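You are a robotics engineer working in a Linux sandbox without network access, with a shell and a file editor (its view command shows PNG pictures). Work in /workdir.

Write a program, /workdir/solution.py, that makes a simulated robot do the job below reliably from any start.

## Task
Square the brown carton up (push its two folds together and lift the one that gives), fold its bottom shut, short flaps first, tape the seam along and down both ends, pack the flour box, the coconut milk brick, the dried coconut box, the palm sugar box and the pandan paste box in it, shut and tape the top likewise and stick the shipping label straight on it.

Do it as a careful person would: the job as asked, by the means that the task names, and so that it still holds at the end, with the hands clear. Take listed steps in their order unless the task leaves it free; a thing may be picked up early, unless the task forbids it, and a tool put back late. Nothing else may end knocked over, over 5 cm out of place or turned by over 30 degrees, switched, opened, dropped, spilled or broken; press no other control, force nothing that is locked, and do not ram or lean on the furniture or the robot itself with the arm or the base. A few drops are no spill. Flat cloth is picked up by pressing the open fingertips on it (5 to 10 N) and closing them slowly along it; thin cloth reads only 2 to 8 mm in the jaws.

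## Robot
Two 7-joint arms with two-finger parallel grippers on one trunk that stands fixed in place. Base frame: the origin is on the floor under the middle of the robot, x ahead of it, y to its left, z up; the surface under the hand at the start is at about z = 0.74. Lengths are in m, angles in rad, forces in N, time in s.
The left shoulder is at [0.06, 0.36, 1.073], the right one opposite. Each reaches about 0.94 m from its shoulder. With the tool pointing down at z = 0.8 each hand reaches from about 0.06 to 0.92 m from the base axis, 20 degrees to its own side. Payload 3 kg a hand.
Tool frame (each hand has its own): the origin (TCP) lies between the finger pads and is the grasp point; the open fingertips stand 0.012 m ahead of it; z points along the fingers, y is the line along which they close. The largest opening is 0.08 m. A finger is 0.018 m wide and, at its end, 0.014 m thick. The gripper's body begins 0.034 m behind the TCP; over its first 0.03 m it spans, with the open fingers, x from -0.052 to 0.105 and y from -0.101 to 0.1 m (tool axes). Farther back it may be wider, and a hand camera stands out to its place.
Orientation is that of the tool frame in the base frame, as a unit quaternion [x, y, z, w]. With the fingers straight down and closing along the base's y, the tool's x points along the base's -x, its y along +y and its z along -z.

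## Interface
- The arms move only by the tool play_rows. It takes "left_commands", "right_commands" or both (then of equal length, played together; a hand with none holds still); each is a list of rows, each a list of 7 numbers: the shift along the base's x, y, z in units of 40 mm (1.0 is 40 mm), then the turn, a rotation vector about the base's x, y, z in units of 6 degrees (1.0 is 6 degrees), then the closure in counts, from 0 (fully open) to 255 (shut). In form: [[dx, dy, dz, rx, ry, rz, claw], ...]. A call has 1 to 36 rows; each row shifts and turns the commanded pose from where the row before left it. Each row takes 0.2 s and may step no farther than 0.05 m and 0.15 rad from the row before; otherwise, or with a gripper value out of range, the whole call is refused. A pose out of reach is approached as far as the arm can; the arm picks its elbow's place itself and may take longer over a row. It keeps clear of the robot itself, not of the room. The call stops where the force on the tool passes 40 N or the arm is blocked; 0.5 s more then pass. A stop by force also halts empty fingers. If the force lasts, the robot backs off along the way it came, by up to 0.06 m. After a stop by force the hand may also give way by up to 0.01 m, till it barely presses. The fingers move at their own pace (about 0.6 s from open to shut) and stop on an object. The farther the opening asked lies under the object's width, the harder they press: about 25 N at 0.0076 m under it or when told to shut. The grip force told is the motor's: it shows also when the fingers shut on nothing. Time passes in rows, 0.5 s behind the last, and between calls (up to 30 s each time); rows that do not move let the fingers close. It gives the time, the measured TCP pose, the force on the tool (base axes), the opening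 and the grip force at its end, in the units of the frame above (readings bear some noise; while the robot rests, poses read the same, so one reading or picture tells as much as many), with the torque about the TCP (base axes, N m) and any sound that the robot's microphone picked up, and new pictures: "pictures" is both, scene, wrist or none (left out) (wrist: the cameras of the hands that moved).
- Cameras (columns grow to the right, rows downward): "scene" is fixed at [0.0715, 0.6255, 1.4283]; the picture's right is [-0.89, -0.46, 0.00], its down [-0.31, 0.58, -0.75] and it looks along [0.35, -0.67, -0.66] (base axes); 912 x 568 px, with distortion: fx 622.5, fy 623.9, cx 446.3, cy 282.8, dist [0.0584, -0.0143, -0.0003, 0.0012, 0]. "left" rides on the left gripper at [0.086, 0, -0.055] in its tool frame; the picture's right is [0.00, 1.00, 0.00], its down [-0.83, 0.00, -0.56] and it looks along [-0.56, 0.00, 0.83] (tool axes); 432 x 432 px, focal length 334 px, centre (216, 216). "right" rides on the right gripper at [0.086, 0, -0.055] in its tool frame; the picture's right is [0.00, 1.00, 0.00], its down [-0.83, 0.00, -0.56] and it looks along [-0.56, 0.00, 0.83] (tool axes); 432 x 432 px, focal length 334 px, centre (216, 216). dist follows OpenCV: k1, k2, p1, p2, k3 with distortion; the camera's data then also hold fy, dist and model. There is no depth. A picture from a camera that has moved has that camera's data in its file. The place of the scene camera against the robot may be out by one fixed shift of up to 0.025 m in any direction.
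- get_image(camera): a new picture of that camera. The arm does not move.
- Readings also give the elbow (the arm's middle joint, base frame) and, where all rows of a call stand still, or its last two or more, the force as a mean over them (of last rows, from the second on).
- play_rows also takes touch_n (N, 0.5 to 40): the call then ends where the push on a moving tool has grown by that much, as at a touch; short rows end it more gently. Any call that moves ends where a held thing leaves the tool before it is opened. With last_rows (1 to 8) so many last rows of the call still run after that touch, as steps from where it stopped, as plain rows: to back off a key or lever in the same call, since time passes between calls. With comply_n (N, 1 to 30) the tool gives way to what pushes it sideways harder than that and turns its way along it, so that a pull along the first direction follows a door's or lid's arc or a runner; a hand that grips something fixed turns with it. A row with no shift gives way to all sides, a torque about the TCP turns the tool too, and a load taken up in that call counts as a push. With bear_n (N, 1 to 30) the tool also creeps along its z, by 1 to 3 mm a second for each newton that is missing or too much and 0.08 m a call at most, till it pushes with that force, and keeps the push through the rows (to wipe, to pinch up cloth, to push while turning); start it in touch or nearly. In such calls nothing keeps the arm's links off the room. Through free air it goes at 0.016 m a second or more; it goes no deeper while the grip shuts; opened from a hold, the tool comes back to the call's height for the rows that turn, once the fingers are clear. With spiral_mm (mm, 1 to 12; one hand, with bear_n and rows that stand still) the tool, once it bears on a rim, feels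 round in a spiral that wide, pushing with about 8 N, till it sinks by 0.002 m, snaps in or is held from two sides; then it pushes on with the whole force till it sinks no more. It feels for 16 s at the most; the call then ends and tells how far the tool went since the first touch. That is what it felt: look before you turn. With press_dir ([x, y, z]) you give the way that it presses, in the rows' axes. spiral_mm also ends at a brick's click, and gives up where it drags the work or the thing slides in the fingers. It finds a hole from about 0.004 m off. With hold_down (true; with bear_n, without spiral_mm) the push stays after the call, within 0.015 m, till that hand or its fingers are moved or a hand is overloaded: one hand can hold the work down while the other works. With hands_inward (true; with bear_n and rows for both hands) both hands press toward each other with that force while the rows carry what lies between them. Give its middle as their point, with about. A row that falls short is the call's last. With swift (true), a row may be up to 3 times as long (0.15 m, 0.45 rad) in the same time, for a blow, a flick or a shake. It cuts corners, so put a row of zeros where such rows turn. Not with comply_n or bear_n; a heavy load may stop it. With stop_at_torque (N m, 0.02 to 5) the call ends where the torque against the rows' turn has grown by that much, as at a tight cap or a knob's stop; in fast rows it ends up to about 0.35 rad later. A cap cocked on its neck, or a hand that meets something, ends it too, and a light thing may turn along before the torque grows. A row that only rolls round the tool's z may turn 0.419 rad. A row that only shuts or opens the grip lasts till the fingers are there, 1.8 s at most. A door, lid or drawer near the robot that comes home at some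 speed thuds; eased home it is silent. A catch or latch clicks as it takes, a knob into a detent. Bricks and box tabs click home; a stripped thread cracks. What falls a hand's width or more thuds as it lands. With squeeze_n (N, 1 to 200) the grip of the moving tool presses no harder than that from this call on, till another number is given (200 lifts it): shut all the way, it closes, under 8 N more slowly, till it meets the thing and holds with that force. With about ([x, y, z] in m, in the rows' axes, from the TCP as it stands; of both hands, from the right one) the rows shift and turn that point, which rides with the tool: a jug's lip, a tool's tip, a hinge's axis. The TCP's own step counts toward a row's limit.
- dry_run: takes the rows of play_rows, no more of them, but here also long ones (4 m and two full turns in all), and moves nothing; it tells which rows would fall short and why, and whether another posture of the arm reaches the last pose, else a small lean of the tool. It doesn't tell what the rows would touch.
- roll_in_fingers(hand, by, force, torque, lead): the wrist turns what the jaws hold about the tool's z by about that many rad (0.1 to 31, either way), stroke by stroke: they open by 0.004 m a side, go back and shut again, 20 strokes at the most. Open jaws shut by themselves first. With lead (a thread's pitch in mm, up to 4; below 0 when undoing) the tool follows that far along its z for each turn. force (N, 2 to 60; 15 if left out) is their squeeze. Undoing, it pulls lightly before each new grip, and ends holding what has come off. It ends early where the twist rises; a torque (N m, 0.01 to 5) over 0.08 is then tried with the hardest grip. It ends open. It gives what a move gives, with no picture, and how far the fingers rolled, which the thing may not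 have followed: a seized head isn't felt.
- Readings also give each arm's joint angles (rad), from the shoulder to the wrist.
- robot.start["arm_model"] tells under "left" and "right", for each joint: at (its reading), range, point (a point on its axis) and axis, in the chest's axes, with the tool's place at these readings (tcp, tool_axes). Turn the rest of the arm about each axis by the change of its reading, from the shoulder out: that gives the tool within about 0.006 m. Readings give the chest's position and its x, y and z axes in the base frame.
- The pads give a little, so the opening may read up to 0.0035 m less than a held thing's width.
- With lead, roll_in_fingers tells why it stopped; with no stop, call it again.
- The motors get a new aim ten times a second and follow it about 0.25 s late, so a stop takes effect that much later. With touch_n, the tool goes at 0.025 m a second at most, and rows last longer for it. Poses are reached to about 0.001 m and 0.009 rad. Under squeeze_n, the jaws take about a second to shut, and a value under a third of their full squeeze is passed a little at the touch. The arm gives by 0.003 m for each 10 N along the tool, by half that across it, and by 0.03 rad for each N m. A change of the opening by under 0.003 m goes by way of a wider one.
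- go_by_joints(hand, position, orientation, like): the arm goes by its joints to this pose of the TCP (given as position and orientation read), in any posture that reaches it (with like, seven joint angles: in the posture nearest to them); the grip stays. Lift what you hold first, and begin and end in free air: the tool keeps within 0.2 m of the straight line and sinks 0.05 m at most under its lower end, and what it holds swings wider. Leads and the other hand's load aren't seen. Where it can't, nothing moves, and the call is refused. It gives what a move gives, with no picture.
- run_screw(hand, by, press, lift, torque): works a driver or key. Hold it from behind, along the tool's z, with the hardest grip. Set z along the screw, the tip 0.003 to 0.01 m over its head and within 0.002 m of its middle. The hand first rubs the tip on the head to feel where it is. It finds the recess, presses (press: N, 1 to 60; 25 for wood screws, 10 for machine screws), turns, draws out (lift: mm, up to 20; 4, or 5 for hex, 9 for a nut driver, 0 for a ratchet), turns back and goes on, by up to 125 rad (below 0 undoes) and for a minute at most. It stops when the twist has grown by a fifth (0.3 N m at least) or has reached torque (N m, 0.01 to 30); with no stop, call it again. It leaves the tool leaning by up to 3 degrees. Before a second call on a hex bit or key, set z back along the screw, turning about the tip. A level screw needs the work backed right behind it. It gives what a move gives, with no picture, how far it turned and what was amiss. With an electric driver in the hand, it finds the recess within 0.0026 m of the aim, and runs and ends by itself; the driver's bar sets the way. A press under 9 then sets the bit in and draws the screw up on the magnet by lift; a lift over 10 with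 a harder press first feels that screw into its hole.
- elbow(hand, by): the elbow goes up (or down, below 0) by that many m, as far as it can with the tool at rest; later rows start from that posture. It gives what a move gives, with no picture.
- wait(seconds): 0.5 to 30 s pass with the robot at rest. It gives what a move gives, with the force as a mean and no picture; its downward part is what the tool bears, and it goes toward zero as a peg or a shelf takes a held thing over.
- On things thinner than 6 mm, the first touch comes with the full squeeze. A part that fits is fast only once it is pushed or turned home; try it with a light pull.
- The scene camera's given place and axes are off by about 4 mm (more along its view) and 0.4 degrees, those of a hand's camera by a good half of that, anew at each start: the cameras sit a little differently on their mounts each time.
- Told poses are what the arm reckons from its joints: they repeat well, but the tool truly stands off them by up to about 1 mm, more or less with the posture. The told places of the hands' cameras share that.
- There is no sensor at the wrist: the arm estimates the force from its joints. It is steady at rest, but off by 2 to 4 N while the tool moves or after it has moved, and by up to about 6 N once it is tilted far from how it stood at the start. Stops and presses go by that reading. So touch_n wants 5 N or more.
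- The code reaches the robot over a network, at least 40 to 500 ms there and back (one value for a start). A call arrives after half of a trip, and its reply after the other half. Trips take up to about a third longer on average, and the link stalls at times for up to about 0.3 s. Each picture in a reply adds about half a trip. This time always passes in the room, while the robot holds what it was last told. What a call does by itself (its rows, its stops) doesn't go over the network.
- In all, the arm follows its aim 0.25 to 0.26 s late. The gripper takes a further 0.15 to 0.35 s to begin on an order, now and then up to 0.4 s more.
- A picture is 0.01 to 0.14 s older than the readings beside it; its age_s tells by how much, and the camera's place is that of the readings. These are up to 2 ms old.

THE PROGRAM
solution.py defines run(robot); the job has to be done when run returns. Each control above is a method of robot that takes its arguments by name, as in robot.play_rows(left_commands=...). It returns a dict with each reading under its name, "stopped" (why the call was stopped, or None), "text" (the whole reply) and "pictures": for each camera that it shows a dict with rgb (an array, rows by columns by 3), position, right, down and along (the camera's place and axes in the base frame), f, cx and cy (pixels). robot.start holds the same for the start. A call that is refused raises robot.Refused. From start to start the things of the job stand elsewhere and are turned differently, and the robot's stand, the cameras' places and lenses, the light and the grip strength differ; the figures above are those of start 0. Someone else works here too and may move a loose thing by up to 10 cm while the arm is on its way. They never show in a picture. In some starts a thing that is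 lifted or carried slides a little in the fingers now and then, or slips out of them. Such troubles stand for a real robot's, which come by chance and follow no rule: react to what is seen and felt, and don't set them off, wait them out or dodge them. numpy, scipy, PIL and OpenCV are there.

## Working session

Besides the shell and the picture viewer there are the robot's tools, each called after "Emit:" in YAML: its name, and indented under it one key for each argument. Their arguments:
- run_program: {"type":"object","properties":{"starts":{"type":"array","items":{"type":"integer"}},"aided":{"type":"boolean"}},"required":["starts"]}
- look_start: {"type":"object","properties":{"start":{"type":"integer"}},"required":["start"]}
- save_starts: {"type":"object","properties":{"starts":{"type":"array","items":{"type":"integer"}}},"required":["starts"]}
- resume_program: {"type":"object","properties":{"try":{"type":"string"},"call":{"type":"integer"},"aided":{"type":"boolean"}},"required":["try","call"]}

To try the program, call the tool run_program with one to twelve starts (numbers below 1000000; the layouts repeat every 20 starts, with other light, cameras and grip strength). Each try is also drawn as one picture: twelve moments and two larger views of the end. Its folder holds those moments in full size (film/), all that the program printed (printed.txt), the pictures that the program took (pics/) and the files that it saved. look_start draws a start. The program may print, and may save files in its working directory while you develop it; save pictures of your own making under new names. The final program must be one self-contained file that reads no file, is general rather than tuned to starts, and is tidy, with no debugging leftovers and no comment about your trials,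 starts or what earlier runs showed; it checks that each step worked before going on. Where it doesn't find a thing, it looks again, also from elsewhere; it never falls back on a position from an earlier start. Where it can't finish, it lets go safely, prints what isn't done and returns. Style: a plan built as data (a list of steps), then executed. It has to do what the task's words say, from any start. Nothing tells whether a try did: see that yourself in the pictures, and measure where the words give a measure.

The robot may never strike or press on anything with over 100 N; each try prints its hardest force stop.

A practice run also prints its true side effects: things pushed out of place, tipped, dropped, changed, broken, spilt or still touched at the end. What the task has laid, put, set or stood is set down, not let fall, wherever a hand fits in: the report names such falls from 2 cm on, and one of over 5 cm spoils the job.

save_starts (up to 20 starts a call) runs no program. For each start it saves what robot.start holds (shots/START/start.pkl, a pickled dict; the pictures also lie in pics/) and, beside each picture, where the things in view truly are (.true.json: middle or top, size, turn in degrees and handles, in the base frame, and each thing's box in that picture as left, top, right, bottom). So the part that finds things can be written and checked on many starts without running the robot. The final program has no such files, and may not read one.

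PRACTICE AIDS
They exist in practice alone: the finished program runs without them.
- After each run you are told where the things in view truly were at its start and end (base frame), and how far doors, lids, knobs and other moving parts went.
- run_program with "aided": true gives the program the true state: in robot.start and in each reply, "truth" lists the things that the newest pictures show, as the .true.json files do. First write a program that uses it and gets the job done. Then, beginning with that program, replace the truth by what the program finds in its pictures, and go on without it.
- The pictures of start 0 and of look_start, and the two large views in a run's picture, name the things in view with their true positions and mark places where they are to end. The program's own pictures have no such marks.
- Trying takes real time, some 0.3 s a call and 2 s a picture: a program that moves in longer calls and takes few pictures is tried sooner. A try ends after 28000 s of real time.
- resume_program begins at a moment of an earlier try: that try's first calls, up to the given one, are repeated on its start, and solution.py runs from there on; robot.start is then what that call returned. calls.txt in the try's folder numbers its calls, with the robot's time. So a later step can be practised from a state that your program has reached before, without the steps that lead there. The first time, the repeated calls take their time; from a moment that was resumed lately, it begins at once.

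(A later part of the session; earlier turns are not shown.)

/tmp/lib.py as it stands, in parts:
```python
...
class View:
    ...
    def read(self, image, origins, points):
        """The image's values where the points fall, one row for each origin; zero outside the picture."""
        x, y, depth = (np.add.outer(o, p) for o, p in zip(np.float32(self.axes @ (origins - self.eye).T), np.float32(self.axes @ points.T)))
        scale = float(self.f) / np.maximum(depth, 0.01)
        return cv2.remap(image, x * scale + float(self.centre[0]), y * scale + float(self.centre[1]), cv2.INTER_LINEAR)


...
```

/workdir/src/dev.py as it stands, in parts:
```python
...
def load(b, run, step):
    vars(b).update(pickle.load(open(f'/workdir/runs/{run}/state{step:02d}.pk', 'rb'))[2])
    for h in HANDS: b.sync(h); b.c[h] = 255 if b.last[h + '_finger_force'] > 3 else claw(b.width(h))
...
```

```bash
cd /workdir; sed -n '/^12 /,/^21 /p' runs/071_start8/log.txt | cut -c1-150 | grep -v "^TROUBLE\|^STOPPED" | head -90; echo; sed -n '/^15 /,/^17 /p' runs/071_start16/log.txt | cut -c1-150
```

```text
12 pack the flour box #189 t=590 real=684
   flour box 1.06 @ 576 159 -65 err -1.1 0.6 0.2 z 20 (s33)
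   variant left 115 12 8 [0, 0] 17
  [gripped] #197 |L 575 162 776 F -1 1 -2 w55 |R 420 -420 1077 F 1 1 -1 w79
  [in] #203 |L 533 -107 797 F 0 0 -2 w54 |R 420 -420 1077 F 0 0 -1 w79
  [set] #204 |L 533 -108 788 F 0 0 1 w54 |R 420 -420 1077 F 2 -1 0 w79
  [pushed] #210 |L 532 -129 786 F 0 -2 1 w79 |R 420 -420 1077 F -0 1 -1 w79
   flour box 0.95 @ 524 -46 1 err -2.5 1.3 -0.4 z 27 (s34)
13 pack the coconut milk brick #214 t=661 real=747
   coconut m 1.12 @ 460 242 31 err -1.2 0.1 0.7 z 18 (s35)
   variant left 31 0 8 [0, 0] 71
  [gripped] #221 |L 460 242 773 F -0 1 -0 w50 |R 420 -420 1077 F 2 1 -0 w79
  [in] #227 |L 532 -152 795 F -0 0 -4 w50 |R 420 -420 1077 F 1 2 -2 w79
  [set] #228 |L 533 -153 783 F 0 2 -2 w50 |R 420 -420 1077 F 2 2 -0 w79
  [pushed] #234 |L 533 -129 782 F 1 -1 -1 w80 |R 420 -420 1077 F -1 2 -2 w79
   coconut m 0.56 @ 533 -208 1 err -1.7 0.5 1.1 z 25 (s36)
14 pack the dried coconut box #238 t=722 real=808
   carton 0.28 @ 513 -124 -90 err 0.2 0.1 -0.2 z 52 up 1.00 res 1 rW=90 (s38)
   spot 512 -200 room 41
  [clamp -4.5] #244 |L 514 14 822 F -1 9 -2 w30 |R 515 -262 819 F -0 -12 -1 w30
  [turned] #246 |L 515 -61 846 F 2 9 -4 w30 |R 513 -338 845 F 0 -11 -3 w29
  [down] #247 |L 514 -62 823 F -1 7 1 w30 |R 513 -338 821 F 0 -11 0 w30
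   carton 0.27 @ 514 -200 -91 err -0.1 0.4 -0.2 z 52 up 1.00 res 1 rW=90 (s40)
   dried coc 1.21 @ 770 -54 88 err -1.0 0.8 -0.3 z 19 (s41)
   variant right 88 6 8 [0, 0] 7
  [gripped] #260 |L 400 330 1079 F 0 -1 -1 w80 |R 770 -54 773 F -0 1 1 w56
  [in] #266 |L 400 330 1079 F -1 1 -0 w80 |R 533 -200 790 F -1 0 -2 w56
  [set] #267 |L 400 330 1079 F -0 1 -0 w80 |R 534 -200 780 F 0 3 -1 w56
   dried coc 1.25 @ 533 -199 -1 err 0.2 -0.6 -0.8 z 23 (s42)
15 pack the palm sugar box #271 t=804 real=884
      tipped? (0.07, 0.034, 0.052) 0.58
      tipped? (0.052, 0.034, 0.07) 0.68
   palm suga 0.85 @ 769 -294 93 err -1.6 1.0 -0.2 z 17 (s43)
   palm suga 0.94 @ 770 -294 93 err -0.6 1.0 -0.2 z 17 (s44)
   variant right -87 -6 14 [0, 0] 1
  [gripped] #279 |L 400 330 1079 F 0 0 0 w80 |R 771 -294 768 F -1 1 1 w53
  [in] #285 |L 400 330 1079 F 0 -0 -2 w80 |R 534 -223 826 F -1 1 -0 w53
  [set] #286 |L 400 330 1079 F 0 -1 -1 w80 |R 534 -223 814 F 1 1 0 w52
  [pushed] #292 |L 400 330 1079 F 1 -1 -1 w80 |R 534 -198 819 F -1 5 6 w77
   carton 0.23 @ 514 -226 -90 err -0.2 -1.4 0.1 z 52 up 1.00 res 1 rW=90 lT=-10 (s47)
   palm suga 0.67 @ 532 -261 -0 err -3.0 8.4 -0.2 z 50 (s47)
16 pack the pandan paste box #299 t=873 real=942
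   pandan pa 0.99 @ 709 87 -15 err -1.7 -0.0 0.2 z 17 (s48)
   variant left -15 -12 8 [0.012, 0] 4
  [trouble] #305 |L 721 83 794 F 0 1 -1 w47 |R 420 -419 1080 F -2 -1 -1 w80
   carton 0.25 @ 514 -226 -90 err -0.3 -1.4 -0.0 z 52 up 1.00 res 1 rW=90 lT=-10 (s50)
      tipped? (0.034, 0.034, 0.085) 0.5
   pandan pa 0.79 @ 735 40 -16 err -2.3 -0.0 -0.6 z 17 (s51)
   pandan pa 0.93 @ 735 40 -16 err -1.7 -0.0 -0.6 z 17 (s52)
   pandan pa 0.94 @ 735 40 -16 err -1.7 -0.0 -0.6 z 17 (s53)
   variant right -16 -12 1 [0, 0] 15
  [gripped] #329 |L 399 330 1079 F 0 -1 -0 w80 |R 735 40 772 F -2 0 -1 w34
  [in] #335 |L 399 330 1079 F -0 -1 -1 w80 |R 533 -203 833 F -1 0 -0 w29
  [set] #336 |L 399 330 1079 F -0 -0 -0 w80 |R 533 -203 819 F -0 1 -0 w29
  [trouble] #342 |L 399 330 1079 F 0 -1 -2 w80 |R 534 -226 823 F -2 0 6 w80
   carton 0.26 @ 514 -226 -90 err -0.2 -1.4 0.1 z 52 up 1.00 res 1 rW=90 lT=-10 (s55)
   pandan pa 0.85 @ 536 -197 -3 err -2.0 0.2 0.4 z 59 (s56)
  [trouble] #362 |L 400 330 1080 F 0 -0 -1 w80 |R 535 -203 837 F -1 2 1 w80
   carton 0.26 @ 514 -226 -90 err -0.2 -1.4 0.1 z 52 up 1.00 res 1 rW=90 lT=-10 (s58)
   pandan pa 0.84 @ 536 -197 -3 err -2.2 -0.8 0.4 z 58 (s59)
17 set it within easy reach #375 t=1044 real=1083
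   eased right
   carton 0.27 @ 514 -226 -90 err -0.0 -1.4 0.2 z 52 up 1.00 res 1 rW=90 lT=-10 (s61)
   spot 512 -100 room 26
  [clamp -5.6] #384 |L 515 -88 822 F -1 9 -2 w31 |R 516 -365 822 F -1 -11 -0 w31
  [turned] #386 |L 514 38 846 F 0 12 -6 w29 |R 514 -239 846 F -1 -14 -7 w30
  [down] #387 |L 514 38 823 F 2 7 -1 w30 |R 514 -239 823 F -2 -10 2 w30
18 fold the short top flaps #389 t=1081 real=1117
   carton 0.25 @ 514 -102 -90 err -0.0 -1.3 -0.1 z 52 up 1.00 res 1 rW=90 lT=-10 (s63)
  [tucked] #395 |L 514 -4 846 F 1 -6 1 w35 |R 516 -201 848 F 1 4 6 w30
   carton 0.34 @ 515 -100 -91 err 0.0 0.7 -0.2 z 52 up 1.00 res 1 rW=90 lT=63 rT=62 (s65)
   flaps {0: np.float64(0.2), 55: np.float64(0.28), 65: np.float64(0.34), 75: np.float64(0.28)}
19 fold the long top flaps #401 t=1118 real=1161
  [straddle] #404 |L 465 -99 852 F 3 -0 3 w79 |R 659 -270 994 F -2 2 0 w0
  [far shut] #406 |L 464 -100 852 F -0 -2 3 w79 |R 571 -146 864 F -8 1 9 w0
  [near shut] #409 |L 466 -55 864 F 6 -2 5 w0 |R 573 -147 863 F -1 1 6 w0
   carton 0.38 @ 513 -101 -93 err -1.3 1.7 -0.1 z 52 up 1.00 res 1 rW=90 bT=48 lT=87 rT=87 fT=48 (s67)
   flaps {0: np.float64(0.11), 39: np.float64(0.2), 49: np.float64(0.38), 59: np.float64(0.22)}
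20 swing it round for the gun #414 t=1174 real=1223
   spot 512 -120 room 99
  [clamp -5.7] #418 |L 521 37 821 F 1 11 -2 w30 |R 508 -240 820 F 0 -11 -0 w30
  [turned] #420 |L 426 -21 859 F -2 -2 30 w27 |R 602 -218 856 F -7 -2 26 w27
  [trouble] #421 |L 428 -20 860 F -0 -2 5 w29 |R 605 -220 856 F -1 -2 6 w29
   carton 0.20 @ 499 -121 -59 err -0.6 -0.2 0.8 z 52 up 1.00 res 1 rW=90 bT=39 lT=87 rT=86 fT=42 (s69)
   spot 512 -120 room 99
  [clamp -4.6] #435 |L 428 -4 821 F -6 9 -0 w31 |R 572 -240 821 F 5 -11 -3 w30
  [turned] #437 |L 422 -17 848 F -8 4 2 w30 |R 603 -226 847 F 3 -7 -3 w30
  [down] #438 |L 423 -17 822 F -4 5 1 w30 |R 604 -226 822 F 6 -10 -0 w30
21 tape the top #440 t=1243 real=1286

15 pack the palm sugar box #260 t=780 real=882
   palm suga 0.97 @ 621 -345 18 err 0.1 -0.5 0.0 z 17 (s41)
   variant right 18 0 8 [0, 0] 9
  [gripped] #267 |L 402 330 1079 F 2 -0 1 w80 |R 619 -345 772 F 0 -2 0 w52
  [in] #273 |L 402 330 1079 F 1 1 -0 w80 |R 418 -202 828 F -1 -1 -0 w52
STOPPED stopped in row 7 (right hand): the force on the tool changed by as much as was asked; the commanded pose now lies on the row's line, as far al
  [set] #274 |L 402 330 1079 F 1 1 0 w80 |R 418 -202 818 F 0 -2 0 w52
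  [pushed] #280 |L 402 330 1079 F 0 -1 -0 w80 |R 420 -178 817 F 1 4 7 w77
   carton 0.22 @ 403 -209 -89 err -1.1 -1.9 -0.5 z 52 up 1.00 res 1 rW=90 lT=-11 (s44)
   palm suga 0.71 @ 420 -243 1 err -2.2 7.5 -1.4 z 50 (s44)
16 pack the pandan paste box #287 t=844 real=944
      tipped? (0.034, 0.034, 0.085) 0.52
   pandan pa 0.80 @ 324 288 13 err -0.2 -2.5 -0.4 z 17 (s45)
   variant left 13 0 8 [0, 0] 48
  [gripped] #295 |L 326 288 770 F 2 -1 -2 w30 j4:0.09 |R 420 -420 1080 F 1 -2 -0 w80
  [in] #301 |L 425 -209 860 F 1 -1 -3 w28 |R 420 -420 1080 F 1 -2 0 w80
  [set] #302 |L 426 -209 842 F 3 -1 -2 w28 |R 420 -420 1080 F 1 -1 -0 w80
   pandan pa 0.82 @ 424 -203 3 err -0.4 -3.9 -0.5 z 59 (s46)
17 set it within easy reach #306 t=896 real=992
```

```bash
cd /workdir; for s in 6 8 10 12 14 15 16 17 18 24 27; do echo "== $s"; awk '/^1[2-6] pack/{st=$1} /^17 /{st=0} st&&/z (2[3-9]|[3-9][0-9]) /&&!/carton/{print st, $0}' runs/071_start$s/log.txt | cut -c1-90 | tr -s ' ' | tr '\n' ';'; echo; done; cat vt4.py
```

```text
== 6
12 flour box 0.87 @ 435 -118 0 err -1.4 0.8 0.2 z 27 (s57);13 coconut m 0.77 @ 441 -277 0 err -1.8 -0.4 0.3 z 25 (s59);14 dried coc 1.18 @ 441 -201 0 err 0.4 -0.8 0.2 z 23 (s61);15 palm suga 0.71 @ 430 -75 1 err -1.3 6.3 -0.5 z 54 (s69);16 pandan pa 0.63 @ 422 -21 2 err -5.8 -7.9 0.7 z 24 (s73);
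== 8
12 flour box 0.95 @ 524 -46 1 err -2.5 1.3 -0.4 z 27 (s34);13 coconut m 0.56 @ 533 -208 1 err -1.7 0.5 1.1 z 25 (s36);14 dried coc 1.25 @ 533 -199 -1 err 0.2 -0.6 -0.8 z 23 (s42);15 palm suga 0.67 @ 532 -261 -0 err -3.0 8.4 -0.2 z 50 (s47);16 pandan pa 0.85 @ 536 -197 -3 err -2.0 0.2 0.4 z 59 (s56);16 pandan pa 0.84 @ 536 -197 -3 err -2.2 -0.8 0.4 z 58 (s59);
== 10
12 flour box 0.92 @ 454 -41 1 err -2.8 -1.7 0.5 z 27 (s34);13 coconut m 0.77 @ 457 -202 0 err -2.8 -0.7 0.0 z 25 (s36);15 palm suga 0.79 @ 399 -66 2 err -4.2 7.1 0.8 z 52 (s49);16 pandan pa 0.89 @ 402 -4 -0 err -2.2 0.3 -0.2 z 58 (s51);
== 12
12 flour box 1.10 @ 494 -21 -1 err 0.5 -0.9 0.1 z 27 (s30);13 coconut m 0.84 @ 495 -181 -2 err 0.3 -0.5 -0.7 z 25 (s32);15 palm suga 0.60 @ 498 -179 -2 err 1.6 -9.5 -0.0 z 53 (s38);16 pandan pa 1.02 @ 492 -126 -3 err -0.2 -0.1 -1.1 z 58 (s42);
== 14
12 flour box 1.12 @ 494 -47 -1 err -1.1 1.4 -0.8 z 27 (s32);13 coconut m 0.51 @ 495 -207 -2 err -1.5 1.0 -0.5 z 25 (s34);15 palm suga 0.58 @ 494 -200 -0 err -1.9 0.5 -0.5 z 53 (s40);16 pandan pa 0.99 @ 487 -155 -0 err -14.7 1.3 -0.4 z 58 (s44);
== 15
12 flour box 0.92 @ 465 -20 1 err -0.7 -0.5 0.5 z 27 (s32);13 coconut m 0.70 @ 469 -179 -1 err -0.1 0.0 -0.7 z 25 (s39);14 dried coc 1.02 @ 473 -100 -1 err 0.5 -0.6 -0.9 z 23 (s41);15 palm suga 0.71 @ 439 -63 1 err -4.1 7.9 -0.3 z 53 (s49);16 pandan pa 0.63 @ 416 -9 -1 err -2.1 -5.7 -0.8 z 24 (s51);
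== 16
12 flour box 0.84 @ 415 -62 -1 err -0.8 -1.9 -1.0 z 27 (s32);13 coconut m 0.76 @ 422 -224 -1 err 0.6 -2.7 -0.3 z 25 (s34);14 dried coc 1.18 @ 419 -178 -1 err -0.4 -0.6 -0.6 z 23 (s40);15 palm suga 0.71 @ 420 -243 1 err -2.2 7.5 -1.4 z 50 (s44);16 pandan pa 0.82 @ 424 -203 3 err -0.4 -3.9 -0.5 z 59 (s46);
== 17
12 flour box 1.03 @ 456 2 1 err -1.4 1.0 0.8 z 27 (s34);13 coconut m 0.77 @ 462 -160 0 err 0.0 -0.4 0.2 z 25 (s36);14 dried coc 1.25 @ 410 -96 -1 err -0.3 0.0 -0.5 z 23 (s42);15 palm suga 0.64 @ 411 -157 0 err -3.2 9.3 -0.9 z 49 (s46);
== 18
12 flour box 1.11 @ 554 -38 -1 err -1.4 0.8 0.2 z 27 (s34);13 coconut m 0.72 @ 553 -199 -0 err -0.4 0.4 0.6 z 25 (s36);14 dried coc 1.29 @ 534 -199 -0 err 1.9 -1.6 -0.2 z 23 (s42);15 palm suga 1.01 @ 534 -280 -0 err 0.3 0.0 -0.1 z 60 (s48);16 pandan pa 0.79 @ 519 -202 -0 err -14.3 -2.4 -0.1 z 58 (s50);
== 24
12 flour box 1.05 @ 518 -126 -0 err -0.9 -0.1 -0.2 z 24 (s50);12 flour box 0.82 @ 511 -51 15 err -0.9 -1.1 0.4 z 27 (s51);13 coconut m 0.57 @ 537 -206 0 err 1.4 -0.4 0.4 z 25 (s59);14 dried coc 1.19 @ 544 -113 -3 err 0.0 -1.6 -0.5 z 23 (s63);15 palm suga 0.66 @ 531 -167 -91 err -10.3 16.4 89.5 z 48 (s72);
== 27
12 flour box 1.05 @ 461 -153 -0 err -3.1 -1.6 0.6 z 24 (s39);12 flour box 0.98 @ 463 -73 -0 err -1.3 -0.8 -0.1 z 27 (s40);13 coconut m 1.03 @ 466 -185 -1 err -1.1 0.9 -0.3 z 25 (s49);13 coconut m 0.88 @ 466 -237 -1 err -0.7 -1.5 0.4 z 25 (s50);14 dried coc 1.27 @ 469 -155 -1 err -2.1 -0.7 -0.2 z 23 (s52);15 palm suga 0.99 @ 457 -19 -1 err -1.1 -1.5 -0.0 z 59 (s60);15 palm suga 0.78 @ 455 -76 1 err -2.7 8.1 -0.3 z 52 (s63);16 pandan pa 0.64 @ 458 -8 1 err -3.9 -9.7 0.7 z 24 (s67);
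exec(open('/workdir/ld.py').read())
exec(open('/workdir/src/dev.py').read().split('def T(')[1].split('def vouch(')[0].join(['def T(','']))
class B: pass
def truec(*ps):
    b=B(); b.last={'truth':ps[-1]['truth']}; b.roll=ps[0]['state']['roll']; b.shear=90; return true_carton(b)
def pair(run,st,k=0):
    fs=sorted(glob.glob(f'/workdir/runs/{run}/s*_{st:02d}[lr].pkl')); fs=fs[:2] if k==0 else fs[-2:]
    return [ld(run,int(os.path.basename(f)[1:4])) for f in fs] if len(fs)==2 else None
```

```bash
cd /workdir; for d in runs/06[578]_start*; do echo -n "$d: "; awk '/^15 pack|^16 pack the palm|^1[0-9] pack the palm/{st=1} /pack the pandan/{st=0} st&&/palm suga.*z (2[3-9]|[3-9][0-9]) /{print $0}' $d/log.txt | cut -c1-90 | tr -s ' ' | tr '\n' ';'; echo; done; cat ld.py; sed -n '/^15 /,/^17 /p' runs/071_start18/log.txt | cut -c1-150 | tail -22
```

```text
runs/065_start0: 
runs/065_start13: 
runs/065_start4:  palm suga 0.87 @ 543 -196 0 err -0.4 -1.5 0.1 z 60 (s47);
runs/065_start7: 
runs/067_start0: 
runs/067_start13:  palm suga 0.64 @ 484 -176 -8 err -2.2 2.2 -7.6 z 49 (s54);
runs/067_start4: 
runs/067_start7:  palm suga 0.66 @ 476 -203 0 err -3.4 1.3 0.2 z 49 (s50);
runs/068_start0:  palm suga 0.71 @ 406 -170 0 err -2.7 6.5 -0.8 z 55 (s49);
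runs/068_start1:  palm suga 0.75 @ 437 -194 1 err -1.5 7.4 -0.5 z 53 (s47);
runs/068_start10: 
runs/068_start15: 
runs/068_start19: 
runs/068_start2:  palm suga 0.68 @ 416 -181 -1 err -16.5 15.0 0.9 z 58 (s51);
runs/068_start3:  palm suga 0.43 @ 407 -219 91 err -15.7 33.7 -88.6 z 24 (s49); palm suga 0.67 @ 424 -252 0 err 0.9 1.3 0.3 z 24 (s52);
runs/068_start5: 
runs/068_start8: 
runs/068_start9: 
import pickle,glob,os,time,sys
os.system('cd /workdir; cat src/core.py $(cat src/PARTS) > /tmp/lib.py')
exec(open('/tmp/lib.py').read())
def note(*a): print(*a)
f3 = lambda v, n=0: " ".join(f"{x:.{n}f}" for x in v)
def ld(run,n):
    f=glob.glob(f'/workdir/runs/{run}/s{n:03d}_*.pkl')[0]; p=pickle.load(open(f,'rb')); p['rgb']=cv2.imdecode(p['rgb'],1); p['h']=HANDS[f[-5]=='r']; return p
def vw(p): return View(p,list(p['state']['offsets'][p['h']]),False)
def draw(p,*items):
    im=np.ascontiguousarray(p['rgb'][...,::-1]); v=vw(p)
    for shape,place in items:
        R=turn(UP,place[3]); pts=shape.points[shape.in_sight((v.eye-place[:3])@R)]@R.T+place[:3]
        for x,y in v.project(pts): cv2.circle(im,(int(round(x)),int(round(y))),1,(0,255,0),-1)
    return im
def sheet(ims,cols=3,scale=1):
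    ims=[i if i.ndim==3 else np.dstack([i]*3) for i in ims]; ims+=[np.zeros_like(ims[0])]*(-len(ims)%cols)
    m=np.vstack([np.hstack(ims[i:i+cols]) for i in range(0,len(ims),cols)]); cv2.imwrite('/workdir/pics/m.png',cv2.resize(m,None,fx=scale,fy=scale,interpolation=cv2.INTER_AREA))
   carton 0.30 @ 514 -200 -90 err 1.2 -0.6 0.1 z 52 up 1.00 res 1 rW=90 (s45)
      tipped? (0.07, 0.034, 0.052) 0.56
      tipped? (0.052, 0.034, 0.07) 0.62
   palm suga 0.84 @ 735 -152 88 err 0.7 0.1 0.6 z 17 (s46)
   palm suga 0.98 @ 734 -152 88 err 0.3 0.1 0.6 z 17 (s47)
   variant right 88 -12 8 [0, 0] 17
  [gripped] #292 |L 401 330 1080 F 0 -2 1 w80 |R 735 -152 772 F 1 2 0 w55
  [in] #298 |L 401 330 1080 F 0 -2 2 w80 |R 533 -224 829 F 1 1 -0 w54
STOPPED stopped in row 7 (right hand): the force on the tool changed by as much as was asked; the commanded pose now lies on the row's line, as far al
  [set] #299 |L 401 330 1080 F 2 -1 0 w80 |R 534 -223 820 F 0 1 -1 w54
  [pushed] #305 |L 401 330 1080 F 2 2 -0 w80 |R 533 -200 817 F 1 4 -0 w80
   palm suga 1.01 @ 534 -280 -0 err 0.3 0.0 -0.1 z 60 (s48)
16 pack the pandan paste box #309 t=851 real=987
   pandan pa 0.92 @ 517 242 15 err -0.8 0.4 0.2 z 17 (s49)
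   variant left 15 0 8 [0, 0] 33
  [gripped] #317 |L 519 243 772 F 0 0 2 w29 |R 420 -420 1080 F 1 2 -0 w80
  [in] #323 |L 534 -199 828 F 0 -0 2 w29 |R 420 -420 1080 F 0 2 -1 w80
STOPPED stopped in row 9 (left hand): the force on the tool changed by as much as was asked; the commanded pose now lies on the row's line, as far alo
  [set] #324 |L 534 -200 814 F 2 -1 4 w28 |R 420 -420 1080 F 1 1 -1 w80
SHORT ['left hand out of reach, approached as far as the arm can: row 8 (row 8: the arm is stretched; short by 0.01 m and 0.087 rad)']
   pandan pa 0.79 @ 519 -202 -0 err -14.3 -2.4 -0.1 z 58 (s50)
17 set it within easy reach #328 t=894 real=1031
```

```bash
cd /workdir; python3 - <<'EOF'
exec(open('/workdir/vt4.py').read())
ims=[]
for run,n in (('071_start8',47),('071_start8',45),('071_start16',44),('071_start6',69),('071_start6',73),('071_start18',48)):
    f=glob.glob(f'/workdir/runs/{run}/s{n:03d}_*.pkl')[0]; p=pickle.load(open(f,'rb')); im=cv2.imdecode(p['rgb'],1)[...,::-1]; ims.append(im)
cv2.imwrite('/workdir/pics/m.png',np.vstack([np.hstack(ims[:3]),np.hstack(ims[3:])]))
EOF
```

```text
(no output)
```

View /workdir/pics/m.png

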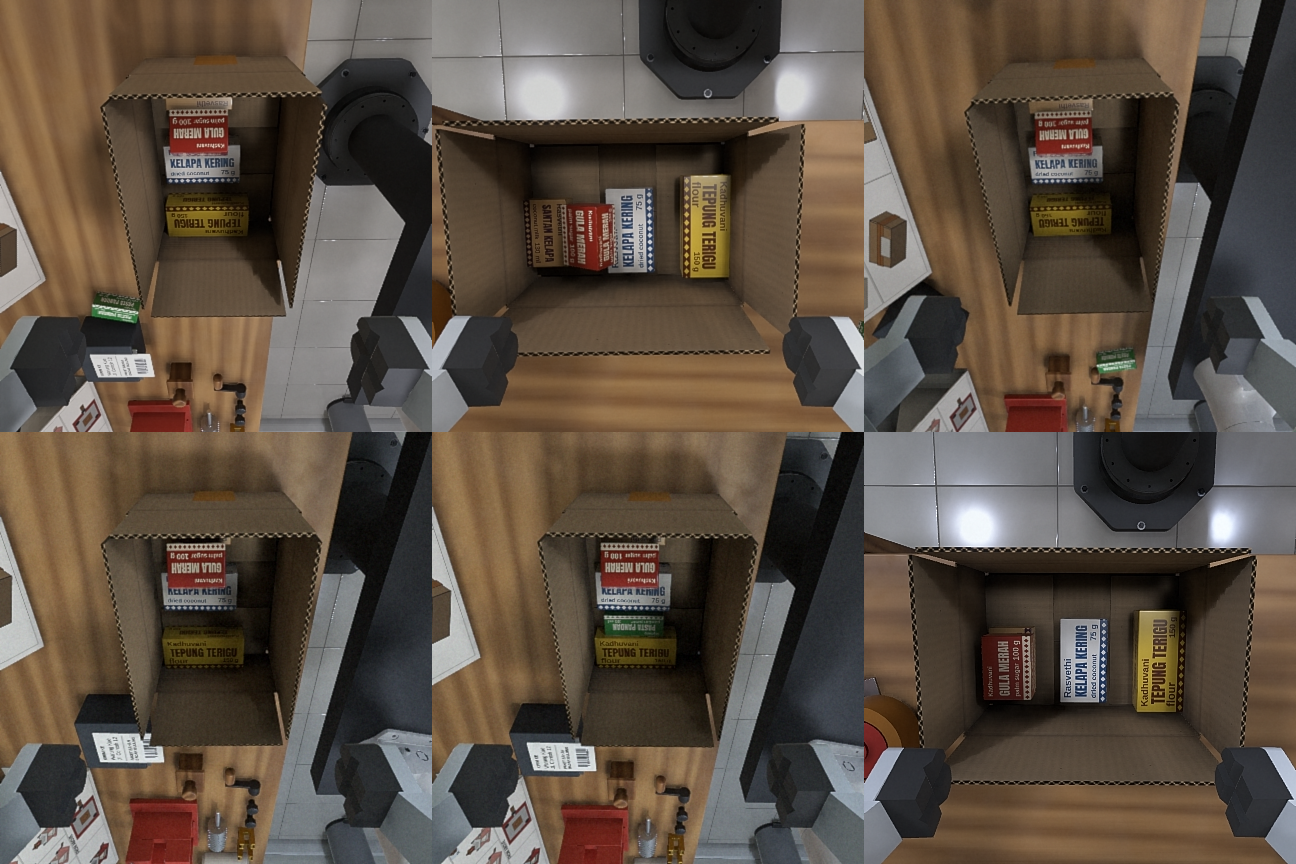

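```bash
cd /workdir; sed -n '/^16 /,/^17 /p' runs/071_start17/log.txt | cut -c1-130 | grep -v "^TROUBLE\|^STOPPED\|carton\|tipped\|clamp\|turned\|down" | head -30; grep -n "pusher" runs/071_start17/log.txt runs/071_start12/log.txt; echo; sed -n '/^16 /,/^17 /p' runs/071_start24/log.txt | cut -c1-130 | grep -v "^TROUBLE\|^STOPPED\|tipped\|clamp\|turned\|down" | head -40; echo;  sed -n '/^12 /,/^13 /p' runs/071_start6/log.txt | cut -c1-130 | grep -v "^TROUBLE\|^STOPPED\|clamp\|turned\|down" | head -40
```

```text
16 pack the pandan paste box #303 t=892 real=977
   pandan pa 0.89 @ 464 214 90 err -1.0 0.4 0.0 z 17 (s47)
   variant left -90 -12 8 [0, 0] 10
  [gripped] #311 |L 463 216 771 F -1 -1 2 w0 |R 420 -420 1080 F -2 0 1 w80
  [trouble] #311 |L 463 216 771 F -1 -1 2 w0 |R 420 -420 1080 F -2 0 1 w80
   pandan pa 1.15 @ 482 277 90 err -1.6 0.0 0.0 z 17 (s50)
   pandan pa 0.94 @ 482 277 90 err -1.6 0.0 0.0 z 17 (s51)
   spot 440 -100 room 18
   pandan pa 0.95 @ 482 277 90 err -1.6 0.0 0.0 z 17 (s56)
   variant left 90 6 8 [0.012, 0] -10
  [trouble] #345 |L 483 289 824 F -4 -1 6 w46 |R 419 -420 1080 F 2 1 1 w80
   pandan pa 0.94 @ 482 277 90 err -1.6 0.0 0.0 z 17 (s59)
   spot 440 -100 room 18
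   pandan pa 0.96 @ 482 277 90 err -2.0 0.0 0.0 z 17 (s62)
   variant left 90 6 8 [0.012, 0] -10
  [trouble] #366 |L 483 290 824 F -3 1 2 w46 |R 419 -421 1080 F 2 0 2 w80
   pandan pa 0.93 @ 482 277 90 err -1.6 -0.4 0.0 z 17 (s65)
   spot 440 -100 room 18
   pandan pa 0.94 @ 482 277 90 err -1.6 0.0 0.0 z 17 (s68)
   variant left 90 6 8 [0.012, 0] -10
  [trouble] #389 |L 483 290 824 F -2 1 3 w47 |R 419 -419 1080 F 0 2 2 w80

16 pack the pandan paste box #461 t=1224 real=1314
   pandan pa 0.81 @ 663 210 29 err 0.1 0.2 0.5 z 17 (s73)
   variant left 29 0 1 [0, 0] 7
  [gripped] #469 |L 663 210 772 F 1 0 -3 w31 |R 420 -420 1080 F 1 -1 -0 w80
   INJECTED DROP
  [trouble] #472 |L 663 210 927 F -0 1 -1 w80 |R 420 -420 1080 F 0 -0 -0 w80 thud
   carton 0.23 @ 522 -141 -91 err 1.6 -0.2 -0.3 z 52 up 1.00 res 1 rW=90 lT=-12 (s75)
   pandan pa 0.84 @ 664 210 30 err 0.4 0.5 0.2 z 17 (s76)
   pandan pa 0.83 @ 664 210 30 err 0.4 0.5 0.2 z 17 (s77)
   variant left 30 0 1 [0, 0] 5
  [gripped] #493 |L 665 210 773 F 1 0 -0 w31 |R 420 -421 1080 F 1 -0 -0 w80
  [trouble] #495 |L 567 -43 1014 F -0 0 -2 w11 |R 420 -422 1079 F 0 -1 0 w80 thud
   carton 0.21 @ 522 -141 -91 err 1.3 -0.2 -0.3 z 52 up 1.00 res 1 rW=90 lT=-12 (s79)
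   pandan pa 0.42 @ 535 -129 -2 err -69.2 -183.7 -18.2 z 17 (s80)
   pandan pa 0.33 @ 524 -67 7 err -79.9 -122.1 -9.0 !! z 17 (s81)
   pandan pa 0.80 @ 604 54 17 err -0.1 -0.6 0.7 z 17 (s85)
   pandan pa 0.81 @ 605 54 16 err 0.9 -0.6 -0.1 z 17 (s86)
   pandan pa 0.84 @ 605 55 16 err 0.9 -0.2 -0.1 z 17 (s87)
   variant left 16 12 14 [0, 0] 7
  [trouble] #523 |L 613 57 914 F 1 1 -1 w66 |R 420 -421 1079 F 1 1 -0 w80
   carton 0.23 @ 525 -141 -92 err 1.4 -0.2 0.0 z 52 up 1.00 res 1 rW=90 lT=-11 (s89)
  [trouble] #536 |L 587 48 917 F 2 2 4 w80 |R 420 -418 1082 F 0 1 -0 w80

12 pack the flour box #175 t=583 real=736
      tipped? (0.12, 0.04, 0.055) 0.5
      tipped? (0.055, 0.04, 0.12) 0.51
   flour box 0.54 @ 315 131 -7 err -0.5 -1.7 -0.4 z 20 (s31)
   flour box 0.87 @ 313 132 -7 err -1.9 -1.3 -0.4 z 20 (s35)
   flour box 1.05 @ 314 131 -7 err -0.9 -1.7 -0.4 z 20 (s36)
   variant left -7 0 8 [0, 0] 39
  [gripped] #192 |L 319 129 776 F -2 -1 2 w52 |R 420 -420 1079 F -0 1 -1 w80
  [trouble] #194 |L 393 -101 1012 F 1 -3 -0 w32 |R 420 -422 1078 F -1 -2 -0 w80 thud
   carton 0.25 @ 410 -182 -90 err -0.7 -1.4 0.3 z 52 up 1.00 res 1 rW=90 (s38)
   flour box 0.32 @ 387 -244 -0 err 27.4 -245.4 4.9 z 20 (s39)
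      tipped? (0.12, 0.04, 0.055) 0.45
      tipped? (0.055, 0.04, 0.12) 0.56
   flour box 0.59 @ 358 1 -6 err -2.4 -0.3 -0.6 z 20 (s40)
   flour box 1.12 @ 359 -0 -5 err -1.1 -1.3 -0.2 z 20 (s44)
   flour box 1.10 @ 359 0 -5 err -0.7 -0.9 -0.2 z 20 (s45)
   carton 0.24 @ 410 -182 -89 err -0.7 -1.4 0.5 z 52 up 1.00 res 1 rW=90 (s47)
   spot 420 -200 room 12
   carton 0.28 @ 420 -200 -90 err -0.9 -1.2 0.5 z 52 up 1.00 res 1 rW=90 (s49)
   flour box 1.04 @ 360 1 -5 err -0.3 -0.5 -0.2 z 20 (s50)
   variant left -5 18 8 [0, 0] -11
  [trouble] #237 |L 362 -1 866 F 2 -1 0 w68 |R 422 -420 1080 F 0 0 -1 w80
   carton 0.29 @ 420 -200 -90 err -0.6 -1.2 0.5 z 52 up 1.00 res 1 rW=90 (s52)
   flour box 1.02 @ 359 1 -5 err -0.7 -0.5 -0.2 z 20 (s53)
   carton 0.28 @ 420 -201 -90 err -0.6 -1.6 0.5 z 52 up 1.00 res 1 rW=90 (s55)
   spot 410 -200 room 14
   flour box 1.03 @ 360 0 -5 err -0.3 -0.9 -0.2 z 20 (s56)
   variant left -5 18 8 [0, 0] -11
  [gripped] #261 |L 363 -0 775 F -1 -1 -2 w57 |R 420 -421 1080 F -1 -0 -1 w80
  [in] #267 |L 439 -179 799 F -1 -1 -1 w56 |R 420 -421 1080 F -1 -0 -1 w80
  [set] #268 |L 439 -178 788 F -1 -1 -0 w56 |R 420 -421 1080 F -0 -0 -2 w80
  [pushed] #274 |L 440 -201 786 F 0 -2 -2 w80 |R 420 -421 1080 F -1 1 -1 w80
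   flour box 0.87 @ 435 -118 0 err -1.4 0.8 0.2 z 27 (s57)
13 pack the coconut milk brick #278 t=842 real=974
```

```bash
cd /workdir; ./lg5 071 2>&1 | cut -c1-220 | head -60; grep -h "roller\|gun in hand" runs/071_start*/log.txt | paste - - | cut -c1-120
```

```text
start6
  G 2.9 0.1 -0.7 |-12,45 -4.6 s0 22.8R |-12,45 -6.7 s0 23.2RR /-112 -0.8 /-110 6.8R /-110 9.0 /-50 8.5RR /0 11.7RRR /60 8.5RRR /90 9.3R /113 9.5R |6,-73 3.3 s0 21.8 |-14,-73 3.0 s0 21.8 |-57,-73 12.2 s0 22.0RR |-57,-73 1
  G 1.1 -0.4 -0.8 |-12,45 -5.8 s0 22.2RSRR /-112 2.9 /-110 4.4 /-110 8.7R /-50 8.6RR /0 10.2RR /60 10.7RRR /90 6.5RR /113 9.1R |6,-73 3.4 s0 21.8 |-14,-73 2.3 s0 21.8 |-57,-73 12.1 s0 22.4RRSR |-57,-54 3.2 s0 22.4RR |-57
start8
  G 2.0 -0.4 -1.6 |-12,45 -2.9 s0 23.4R |-12,45 -4.3 s0 24.1RR /-112 -1.1 /-110 8.3R /-50 8.8RR /0 10.0RRR /60 8.0RR /90 10.3RR /113 9.1 |6,-73 -0.3 s0 22.0R |-14,-73 -1.2 s0 22.0 |-57,-73 3.1 s0 23.1RR |-57,-73 3.8 s0 2
  G 2.2 0.0 -0.9 |-12,45 -4.0 s0 23.1RSR |-12,45 -5.0 s0 23.4RSRRSR /-112 0.2 /-110 9.9R /-50 9.0RR /0 12.5RRR /60 5.7RRR /90 6.7R /113 11.2R |6,-73 -0.1 s0 22.0 |-14,-73 -1.1 s0 22.0 |-57,-73 2.5 s0 23.4RRSR |-57,-54 0.
start10
  G 1.9 -0.2 -2.4 |-12,45 -8.1 s0 22.4R |-12,45 -8.4 s0 22.7RR /-112 -3.0 /-110 4.9R /-110 6.7 /-110 9.7 /-50 9.9RR /0 12.8RRR /60 6.6RR /90 5.6RR /113 6.5R |6,-73 1.0 s0 21.8 |-14,-73 2.6 s0 21.8 |-57,-73 10.4 s0 22.1RR
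  G 2.7 0.2 -1.3 |-12,45 -11.5 s0 22.7RRSR /-112 -2.6 /-110 4.4R /-110 5.7 /-110 10.4 /-50 11.3RR /0 5.3RRR /60 11.9RR /90 6.4RR /113 7.1R |6,-73 -2.0 s0 21.8 |-14,-73 -1.4 s0 21.8 |-57,-73 8.6 s0 22.1RRSR |-57,-54 1.6 s
start11
start12
  G -0.6 -0.2 -1.4 |-12,45 -6.8 s0 22.3R |-12,45 -5.9 s0 22.8RR /-112 -0.2 /-110 3.5 /-110 7.1R /-110 7.9 /-50 7.9RR /0 10.6RRR /60 9.0RR /90 9.1RR /113 8.1R |6,-73 0.4 s0 21.9 |-14,-73 0.2 s0 21.9 |-57,-73 6.6 s0 21.9RR
  G -0.3 0.1 -1.1 |-12,45 -6.1 s0 22.4RSRR /-112 -0.5 /-110 0.5R /-110 6.3 /-110 9.1 /-50 7.4RR /0 16.8RRR /60 7.1RR /90 7.5RR /113 6.6R |6,-73 -0.1 s0 21.9 |-14,-73 -0.7 s0 21.9 |-57,-73 6.3 s0 22.1RRSR |-57,-54 0.5 s0 
start14
  G 1.4 -0.1 -2.1 |-12,45 -6.5 s0 22.2R |-12,45 -8.3 s0 22.6RR /-112 1.0 /-110 4.4 /-110 7.4R /-110 8.3 /-50 8.4RR /0 11.9RRR /60 11.3RR /90 10.4RR /113 10.1R |6,-73 -2.2 s0 21.8 |-14,-73 -1.8 s0 21.8 |-57,-73 7.4 s0 21.
  G 2.5 -0.4 -1.0 |-12,45 -5.8 s0 22.6RSR |-12,45 -7.9 s0 22.9RSRRSR /-112 1.6 /-110 5.1 /-110 8.7R /-50 9.2RR /0 14.3RRR /60 0.9RR /90 12.4R /113 7.5R |6,-73 -1.7 s0 21.8 |-14,-73 -2.2 s0 21.8 |-57,-73 6.8 s0 21.8RRSR |
start15
  G 2.7 -0.1 -1.7 |-12,45 -3.9 s0 23.7R |-12,45 -6.1 s0 24.3RR /-112 -3.2 /-110 6.4R /-110 7.6 /-50 5.6RR /0 9.4RRR /60 6.0RR /90 7.5RR /113 8.1R |6,-73 -1.4 s0 22.1 |-14,-73 -2.4 s0 22.1 |-57,-73 2.3 s0 23.5RR |-57,-73 
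  G 2.5 -0.6 -1.9 |-12,45 -3.4 s0 23.0R |-12,45 -4.3 s0 23.7SRSRRSR /-112 0.5 /-110 7.4R /-110 7.2 /-110 8.4 /-50 7.5RR /0 13.3RR /60 7.3RRR /90 8.0RR /113 6.4R |6,-73 -2.1 s0 22.1 |-14,-73 -2.5 s0 22.1 |-57,-73 1.1 s0 2
start16
  G 4.0 -0.1 -1.5 |-12,45 -3.0 s0 23.2R |-12,45 -3.9 s0 23.9RR /-112 0.0 /-110 7.4R /-110 8.3 /-50 9.3RR /0 12.4RRR /60 7.5RR /90 8.5RR /113 8.5R |6,-73 1.2 s0 22.0 |-14,-73 2.2 s0 22.0 |-57,-73 8.7 s0 23.2RR |-57,-73 6.
  G 2.4 -0.0 -0.9 |-12,45 -3.4 s0 22.8RSR |-12,45 -4.2 s0 23.6RSRRSR /-112 0.7 /-110 7.9R /-50 8.1RR /0 15.5RRR /60 8.8RR /90 8.7RR /113 8.0R |6,-73 0.8 s0 22.0 |-14,-73 1.0 s0 22.0 |-57,-73 7.7 s0 23.2RRSR |-57,-54 0.6 
start17
  G 1.4 0.3 -1.0 |-12,45 -4.4 s0 23.2R |-12,45 -6.1 s0 23.8RR /-112 1.3 /-110 4.6R /-110 9.5 /-50 7.5RR /0 12.3RRR /60 9.3RRR /90 11.6R /113 4.3R |6,-73 1.5 s0 22.0 |-14,-73 2.7 s0 22.0 |-57,-73 7.9 s0 22.2RR |-57,-73 6.
start18
  G 1.3 0.6 -1.0 |-12,45 -3.7 s0 23.4R |-12,45 -3.4 s0 24.1RR /-112 0.6 /-110 8.4R /-50 6.1RR /0 9.5RRR /60 10.6RR /90 8.6RR /113 7.9 |6,-73 -2.1 s0 22.0 |-14,-73 -1.2 s0 22.0 |-57,-73 3.6 s0 23.4RR |-57,-73 5.5 s0 24.1R
  G 0.9 -0.5 -1.0 |-12,45 -2.7 s0 22.7R |-12,45 -1.4 s0 23.4SRSRRSR /-112 0.0 /-110 6.4R /-110 7.6 /-50 7.6RR /0 13.2RRR /60 7.6RR /90 8.4RR /113 6.7R |6,-73 -0.0 s0 22.0 |-14,-73 1.1 s0 22.0 |-57,-73 4.1 s0 23.8RRSR |-5
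  G -0.3 0.1 -0.8 |-12,45 -4.7 s0 23.1RSR |-12,45 -3.4 s0 23.8RSRRSRR /-112 -1.5 /-110 2.8R /-110 8.9 /-50 8.3RR /0 10.4RRR /60 9.2RR /90 7.6RR /113 8.9R |6,-73 -0.9 s0 22.0 |-14,-73 -1.3 s0 22.0 |-57,-73 4.5 s0 23.8RRSR
start24
  G 1.3 -0.1 -1.4 |-12,45 -2.1 s0 23.0 |-12,45 -3.0 s0 23.5RR |-12,45 -3.0 s0 23.7S /-121 -1.8 /-112 -0.4 /-110 9.3R /-50 8.2RR /0 13.8RR /60 7.3RRR /90 6.1RR /113 8.2 |6,-73 -1.5 s0 22.1R |-14,-73 1.3 s0 22.1 |-57,-73 3
  G 2.2 -0.4 -1.6 |-12,45 -3.4 s0 23.0R |-12,45 -4.2 s0 23.7R |-12,45 -4.3 s0 23.7 /-121 -2.5 /-112 1.3R /-110 11.9 /-110 9.0 /-50 8.4RR /0 15.9RR /60 8.2RRR /90 8.4RR /113 8.9R |6,-73 -1.0 s0 22.1 |-14,-73 -0.3 s0 22.1 
start27
  G 1.0 0.2 -1.4 |-12,45 -4.6 s0 21.8RR |-12,45 -5.6 s0 22.1RRRR /-112 -0.2 /-110 5.7R /-110 7.0 /-110 9.1 /-50 7.8RR /0 10.9RR /60 8.4RRR /90 9.2RR /113 8.7R |6,-73 -3.2 s0 21.8 |-14,-73 -1.3 s0 21.8 |-57,-73 6.8 s0 22.
  G 3.3 0.3 -0.4 |-12,45 -5.8 s0 22.1RSR |-12,45 -6.7 s0 22.3RSRSR /-112 -1.2 /-110 9.1R /-50 7.5RR /0 14.9RR /60 4.4RRR /90 9.3RR /113 8.7R |6,-73 -2.3 s0 21.8 |-14,-73 -0.8 s0 21.8 |-57,-73 7.5 s0 22.5RRSR |-57,-54 2.4
   gun in hand 1.9 -0.2 -2.4 95.5 17.6 -4.2	   roller 5 0.8
   gun in hand 2.7 0.2 -1.3 96.6 17.2 -1.9	   roller -1 0.93
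   gun in hand -0.6 -0.2 -1.4 93.3 17.6 1.7	   roller -6 0.68
   gun in hand -0.3 0.1 -1.1 93.2 17.2 0.7	   roller -6 0.85
   gun in hand 1.4 -0.1 -2.1 94.7 17.4 -5.0	   roller 11 0.77
   gun in hand 2.5 -0.4 -1.0 95.7 16.9 -1.2	   roller 0 0.94
   gun in hand 2.7 -0.1 -1.7 96.9 16.9 -4.9	   roller 8 0.77
   gun in hand 2.5 -0.6 -1.9 96.4 17.4 -0.5	   roller -2 0.67
   gun in hand 4.0 -0.1 -1.5 96.9 17.5 -4.9	   roller 5 0.77
   gun in hand 2.4 -0.0 -0.9 95.9 17.0 2.4	   roller -12 0.63
   gun in hand 1.4 0.3 -1.0 95.0 17.7 0.0	   roller -3 0.79
   gun in hand 1.3 0.6 -1.0 94.7 17.6 -3.8	   roller 9 0.69
   gun in hand 0.9 -0.5 -1.0 94.3 17.7 1.6	   roller -5 0.63
   gun in hand -0.3 0.1 -0.8 94.5 17.3 1.2	   roller -4 0.65
   gun in hand 1.3 -0.1 -1.4 94.8 16.8 -5.2	   roller 12 0.61
   gun in hand 2.2 -0.4 -1.6 96.8 16.7 -3.2	   roller 7 0.63
   gun in hand 1.0 0.2 -1.4 94.7 17.0 -4.8	   roller 10 0.78
   gun in hand 3.3 0.3 -0.4 96.4 17.5 3.3	   roller -9 0.86
   gun in hand 2.9 0.1 -0.7 95.8 17.7 -3.5	   roller 8 0.71
   gun in hand 1.1 -0.4 -0.8 94.9 17.9 -3.4	   roller 5 0.74
   gun in hand 2.0 -0.4 -1.6 95.6 17.8 -3.0	   roller 5 0.7
   gun in hand 2.2 0.0 -0.9 95.3 17.1 1.7	   roller -7 0.62
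```

```bash
cd /workdir; grep -H "taped\|unrolled" runs/071_start*/log.txt | sed 's/runs.071_start//; s/.log.txt//' | tr -s ' ' | cut -c1-110; ./lg5 071_start24 | cut -c1-900; ./lg5 071_start18 | tail -2 | cut -c200-900
```

```text
10: unrolled {'first end': 3, 'seam': 11, 'last end': 4}
10: taped 66 71 70 | 46 38 40 41 36 37 46 56 70 78 84 | 66 67 59
10: unrolled {'first end': 3, 'seam': 11, 'last end': 3}
10: taped 58 82 81 | 65 65 64 61 61 61 63 67 73 77 81 | 66 65 64
12: unrolled {'first end': 3, 'seam': 11, 'last end': 4}
12: taped 65 64 65 | 48 47 50 49 46 49 54 61 69 77 84 | 74 72 69
12: unrolled {'first end': 3, 'seam': 11, 'last end': 3}
12: taped 78 82 80 | 51 50 57 65 69 72 72 74 74 80 85 | 65 69 66
14: unrolled {'first end': 3, 'seam': 11, 'last end': 4}
14: taped 46 47 43 | 70 71 71 69 68 66 65 67 70 74 78 | 74 73 69
14: unrolled {'first end': 6, 'seam': 10, 'last end': 3}
14: taped 71 78 77 | 70 69 69 67 66 67 66 68 74 78 83 | 68 70 64
15: unrolled {'first end': 3, 'seam': 11, 'last end': 3}
15: taped 64 68 67 | 59 59 59 59 61 61 64 69 74 79 85 | 71 72 62
15: unrolled {'first end': 5, 'seam': 11, 'last end': 3}
15: taped 65 84 81 | 64 63 61 62 64 67 70 76 81 86 88 | 62 68 63
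16: unrolled {'first end': 3, 'seam': 11, 'last end': 3}
16: taped 60 78 79 | 81 86 84 71 61 59 65 70 78 82 85 | 69 70 68
16: unrolled {'first end': 6, 'seam': 11, 'last end': 3}
16: taped 58 88 86 | 68 67 65 65 64 64 69 75 81 84 91 | 66 65 61
17: unrolled {'first end': 3, 'seam': 11, 'last end': 4}
17: taped 71 75 71 | 70 75 73 64 58 58 62 71 78 82 88 | 53 49 46
18: unrolled {'first end': 3, 'seam': 10, 'last end': 3}
18: taped 46 49 47 | 53 55 60 61 62 61 62 67 70 72 75 | 70 68 66
18: unrolled {'first end': 5, 'seam': 11, 'last end': 3}
18: taped 30 15 17 | 64 64 64 64 64 62 65 67 70 71 72 | 74 72 69
18: taped 24 15 15 | 63 63 64 64 63 63 64 67 72 72 73 | 66 72 69
18: unrolled {'first end': 7, 'seam': 11, 'last end': 3}
18: taped 31 23 24 | 62 62 62 63 63 62 64 67 70 70 74 | 63 68 67
24: unrolled {'first end': 2, 'seam': 10, 'last end': 1}
24: taped 45 56 53 | 68 67 70 68 69 68 66 68 76 78 79 | 1 73 70
24: taped 65 61 54 | 66 67 66 67 68 65 64 69 72 77 80 | 0 74 72
24: unrolled {'first end': 2, 'seam': 10, 'last end': 1}
24: taped 62 63 52 | 50 56 61 64 66 65 63 67 73 82 87 | 76 77 71
27: unrolled {'first end': 6, 'seam': 11, 'last end': 4}
27: taped 64 74 75 | 74 74 72 74 74 73 73 80 84 87 94 | 68 66 62
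27: unrolled {'first end': 5, 'seam': 11, 'last end': 3}
27: taped 69 86 91 | 70 64 64 64 66 73 79 83 89 93 95 | 75 72 71
6: unrolled {'first end': 3, 'seam': 11, 'last end': 4}
6: taped 72 76 73 | 70 76 77 72 56 53 57 66 76 83 87 | 61 62 61
6: unrolled {'first end': 3, 'seam': 11, 'last end': 3}
6: taped 65 87 86 | 58 57 55 53 55 60 68 74 83 86 89 | 66 63 63
8: unrolled {'first end': 3, 'seam': 10, 'last end': 3}
8: taped 43 38 34 | 67 68 68 68 67 69 70 72 73 74 75 | 71 69 68
8: unrolled {'first end': 6, 'seam': 11, 'last end': 3}
8: taped 49 56 55 | 68 67 68 68 69 69 72 76 79 80 83 | 64 63 62
start24
  G 1.3 -0.1 -1.4 |-12,45 -2.1 s0 23.0 |-12,45 -3.0 s0 23.5RR |-12,45 -3.0 s0 23.7S /-121 -1.8 /-112 -0.4 /-110 9.3R /-50 8.2RR /0 13.8RR /60 7.3RRR /90 6.1RR /113 8.2 |6,-73 -1.5 s0 22.1R |-14,-73 1.3 s0 22.1 |-57,-73 3.8 s0 25.3R |-57,-73 3.3 s0 26.2 |-57,-73 3.3 s0 26.2 /121 1.3 |-57,-54 0.5 s0 26.0 |-57,-47 2.4 s0 25.3 |-57,-41 7.2 s0 25.3 |-57,-36 10.3 s0 25.3 |-57,-31 12.5 s0 26.2
  G 2.2 -0.4 -1.6 |-12,45 -3.4 s0 23.0R |-12,45 -4.2 s0 23.7R |-12,45 -4.3 s0 23.7 /-121 -2.5 /-112 1.3R /-110 11.9 /-110 9.0 /-50 8.4RR /0 15.9RR /60 8.2RRR /90 8.4RR /113 8.9R |6,-73 -1.0 s0 22.1 |-14,-73 -0.3 s0 22.1 |-57,-73 5.0 s0 24.4R |-57,-73 4.4 s0 25.3 |-57,-73 4.4 s0 25.3 /121 0.6 |-57,-54 0.9 s0 25.3 |-57,-47 0.2 s0 24.4 |-57,-41 7.3 s0 24.2 |-57,-36 10.7 s0 24.6 |-57,-31 11.9 s0 25.3
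3 4.1 s0 23.8RRSR |-57,-54 -0.6 s0 23.4 |-57,-47 1.0 s0 23.1 |-57,-41 3.4 s0 22.7 |-57,-36 8.4 s0 22.7 |-57,-31 10.7 s0 23.4
7,-73 4.5 s0 23.8RRSR |-57,-54 -0.3 s0 23.4 |-57,-47 -0.9 s0 23.1 |-57,-41 3.0 s0 22.7S
```

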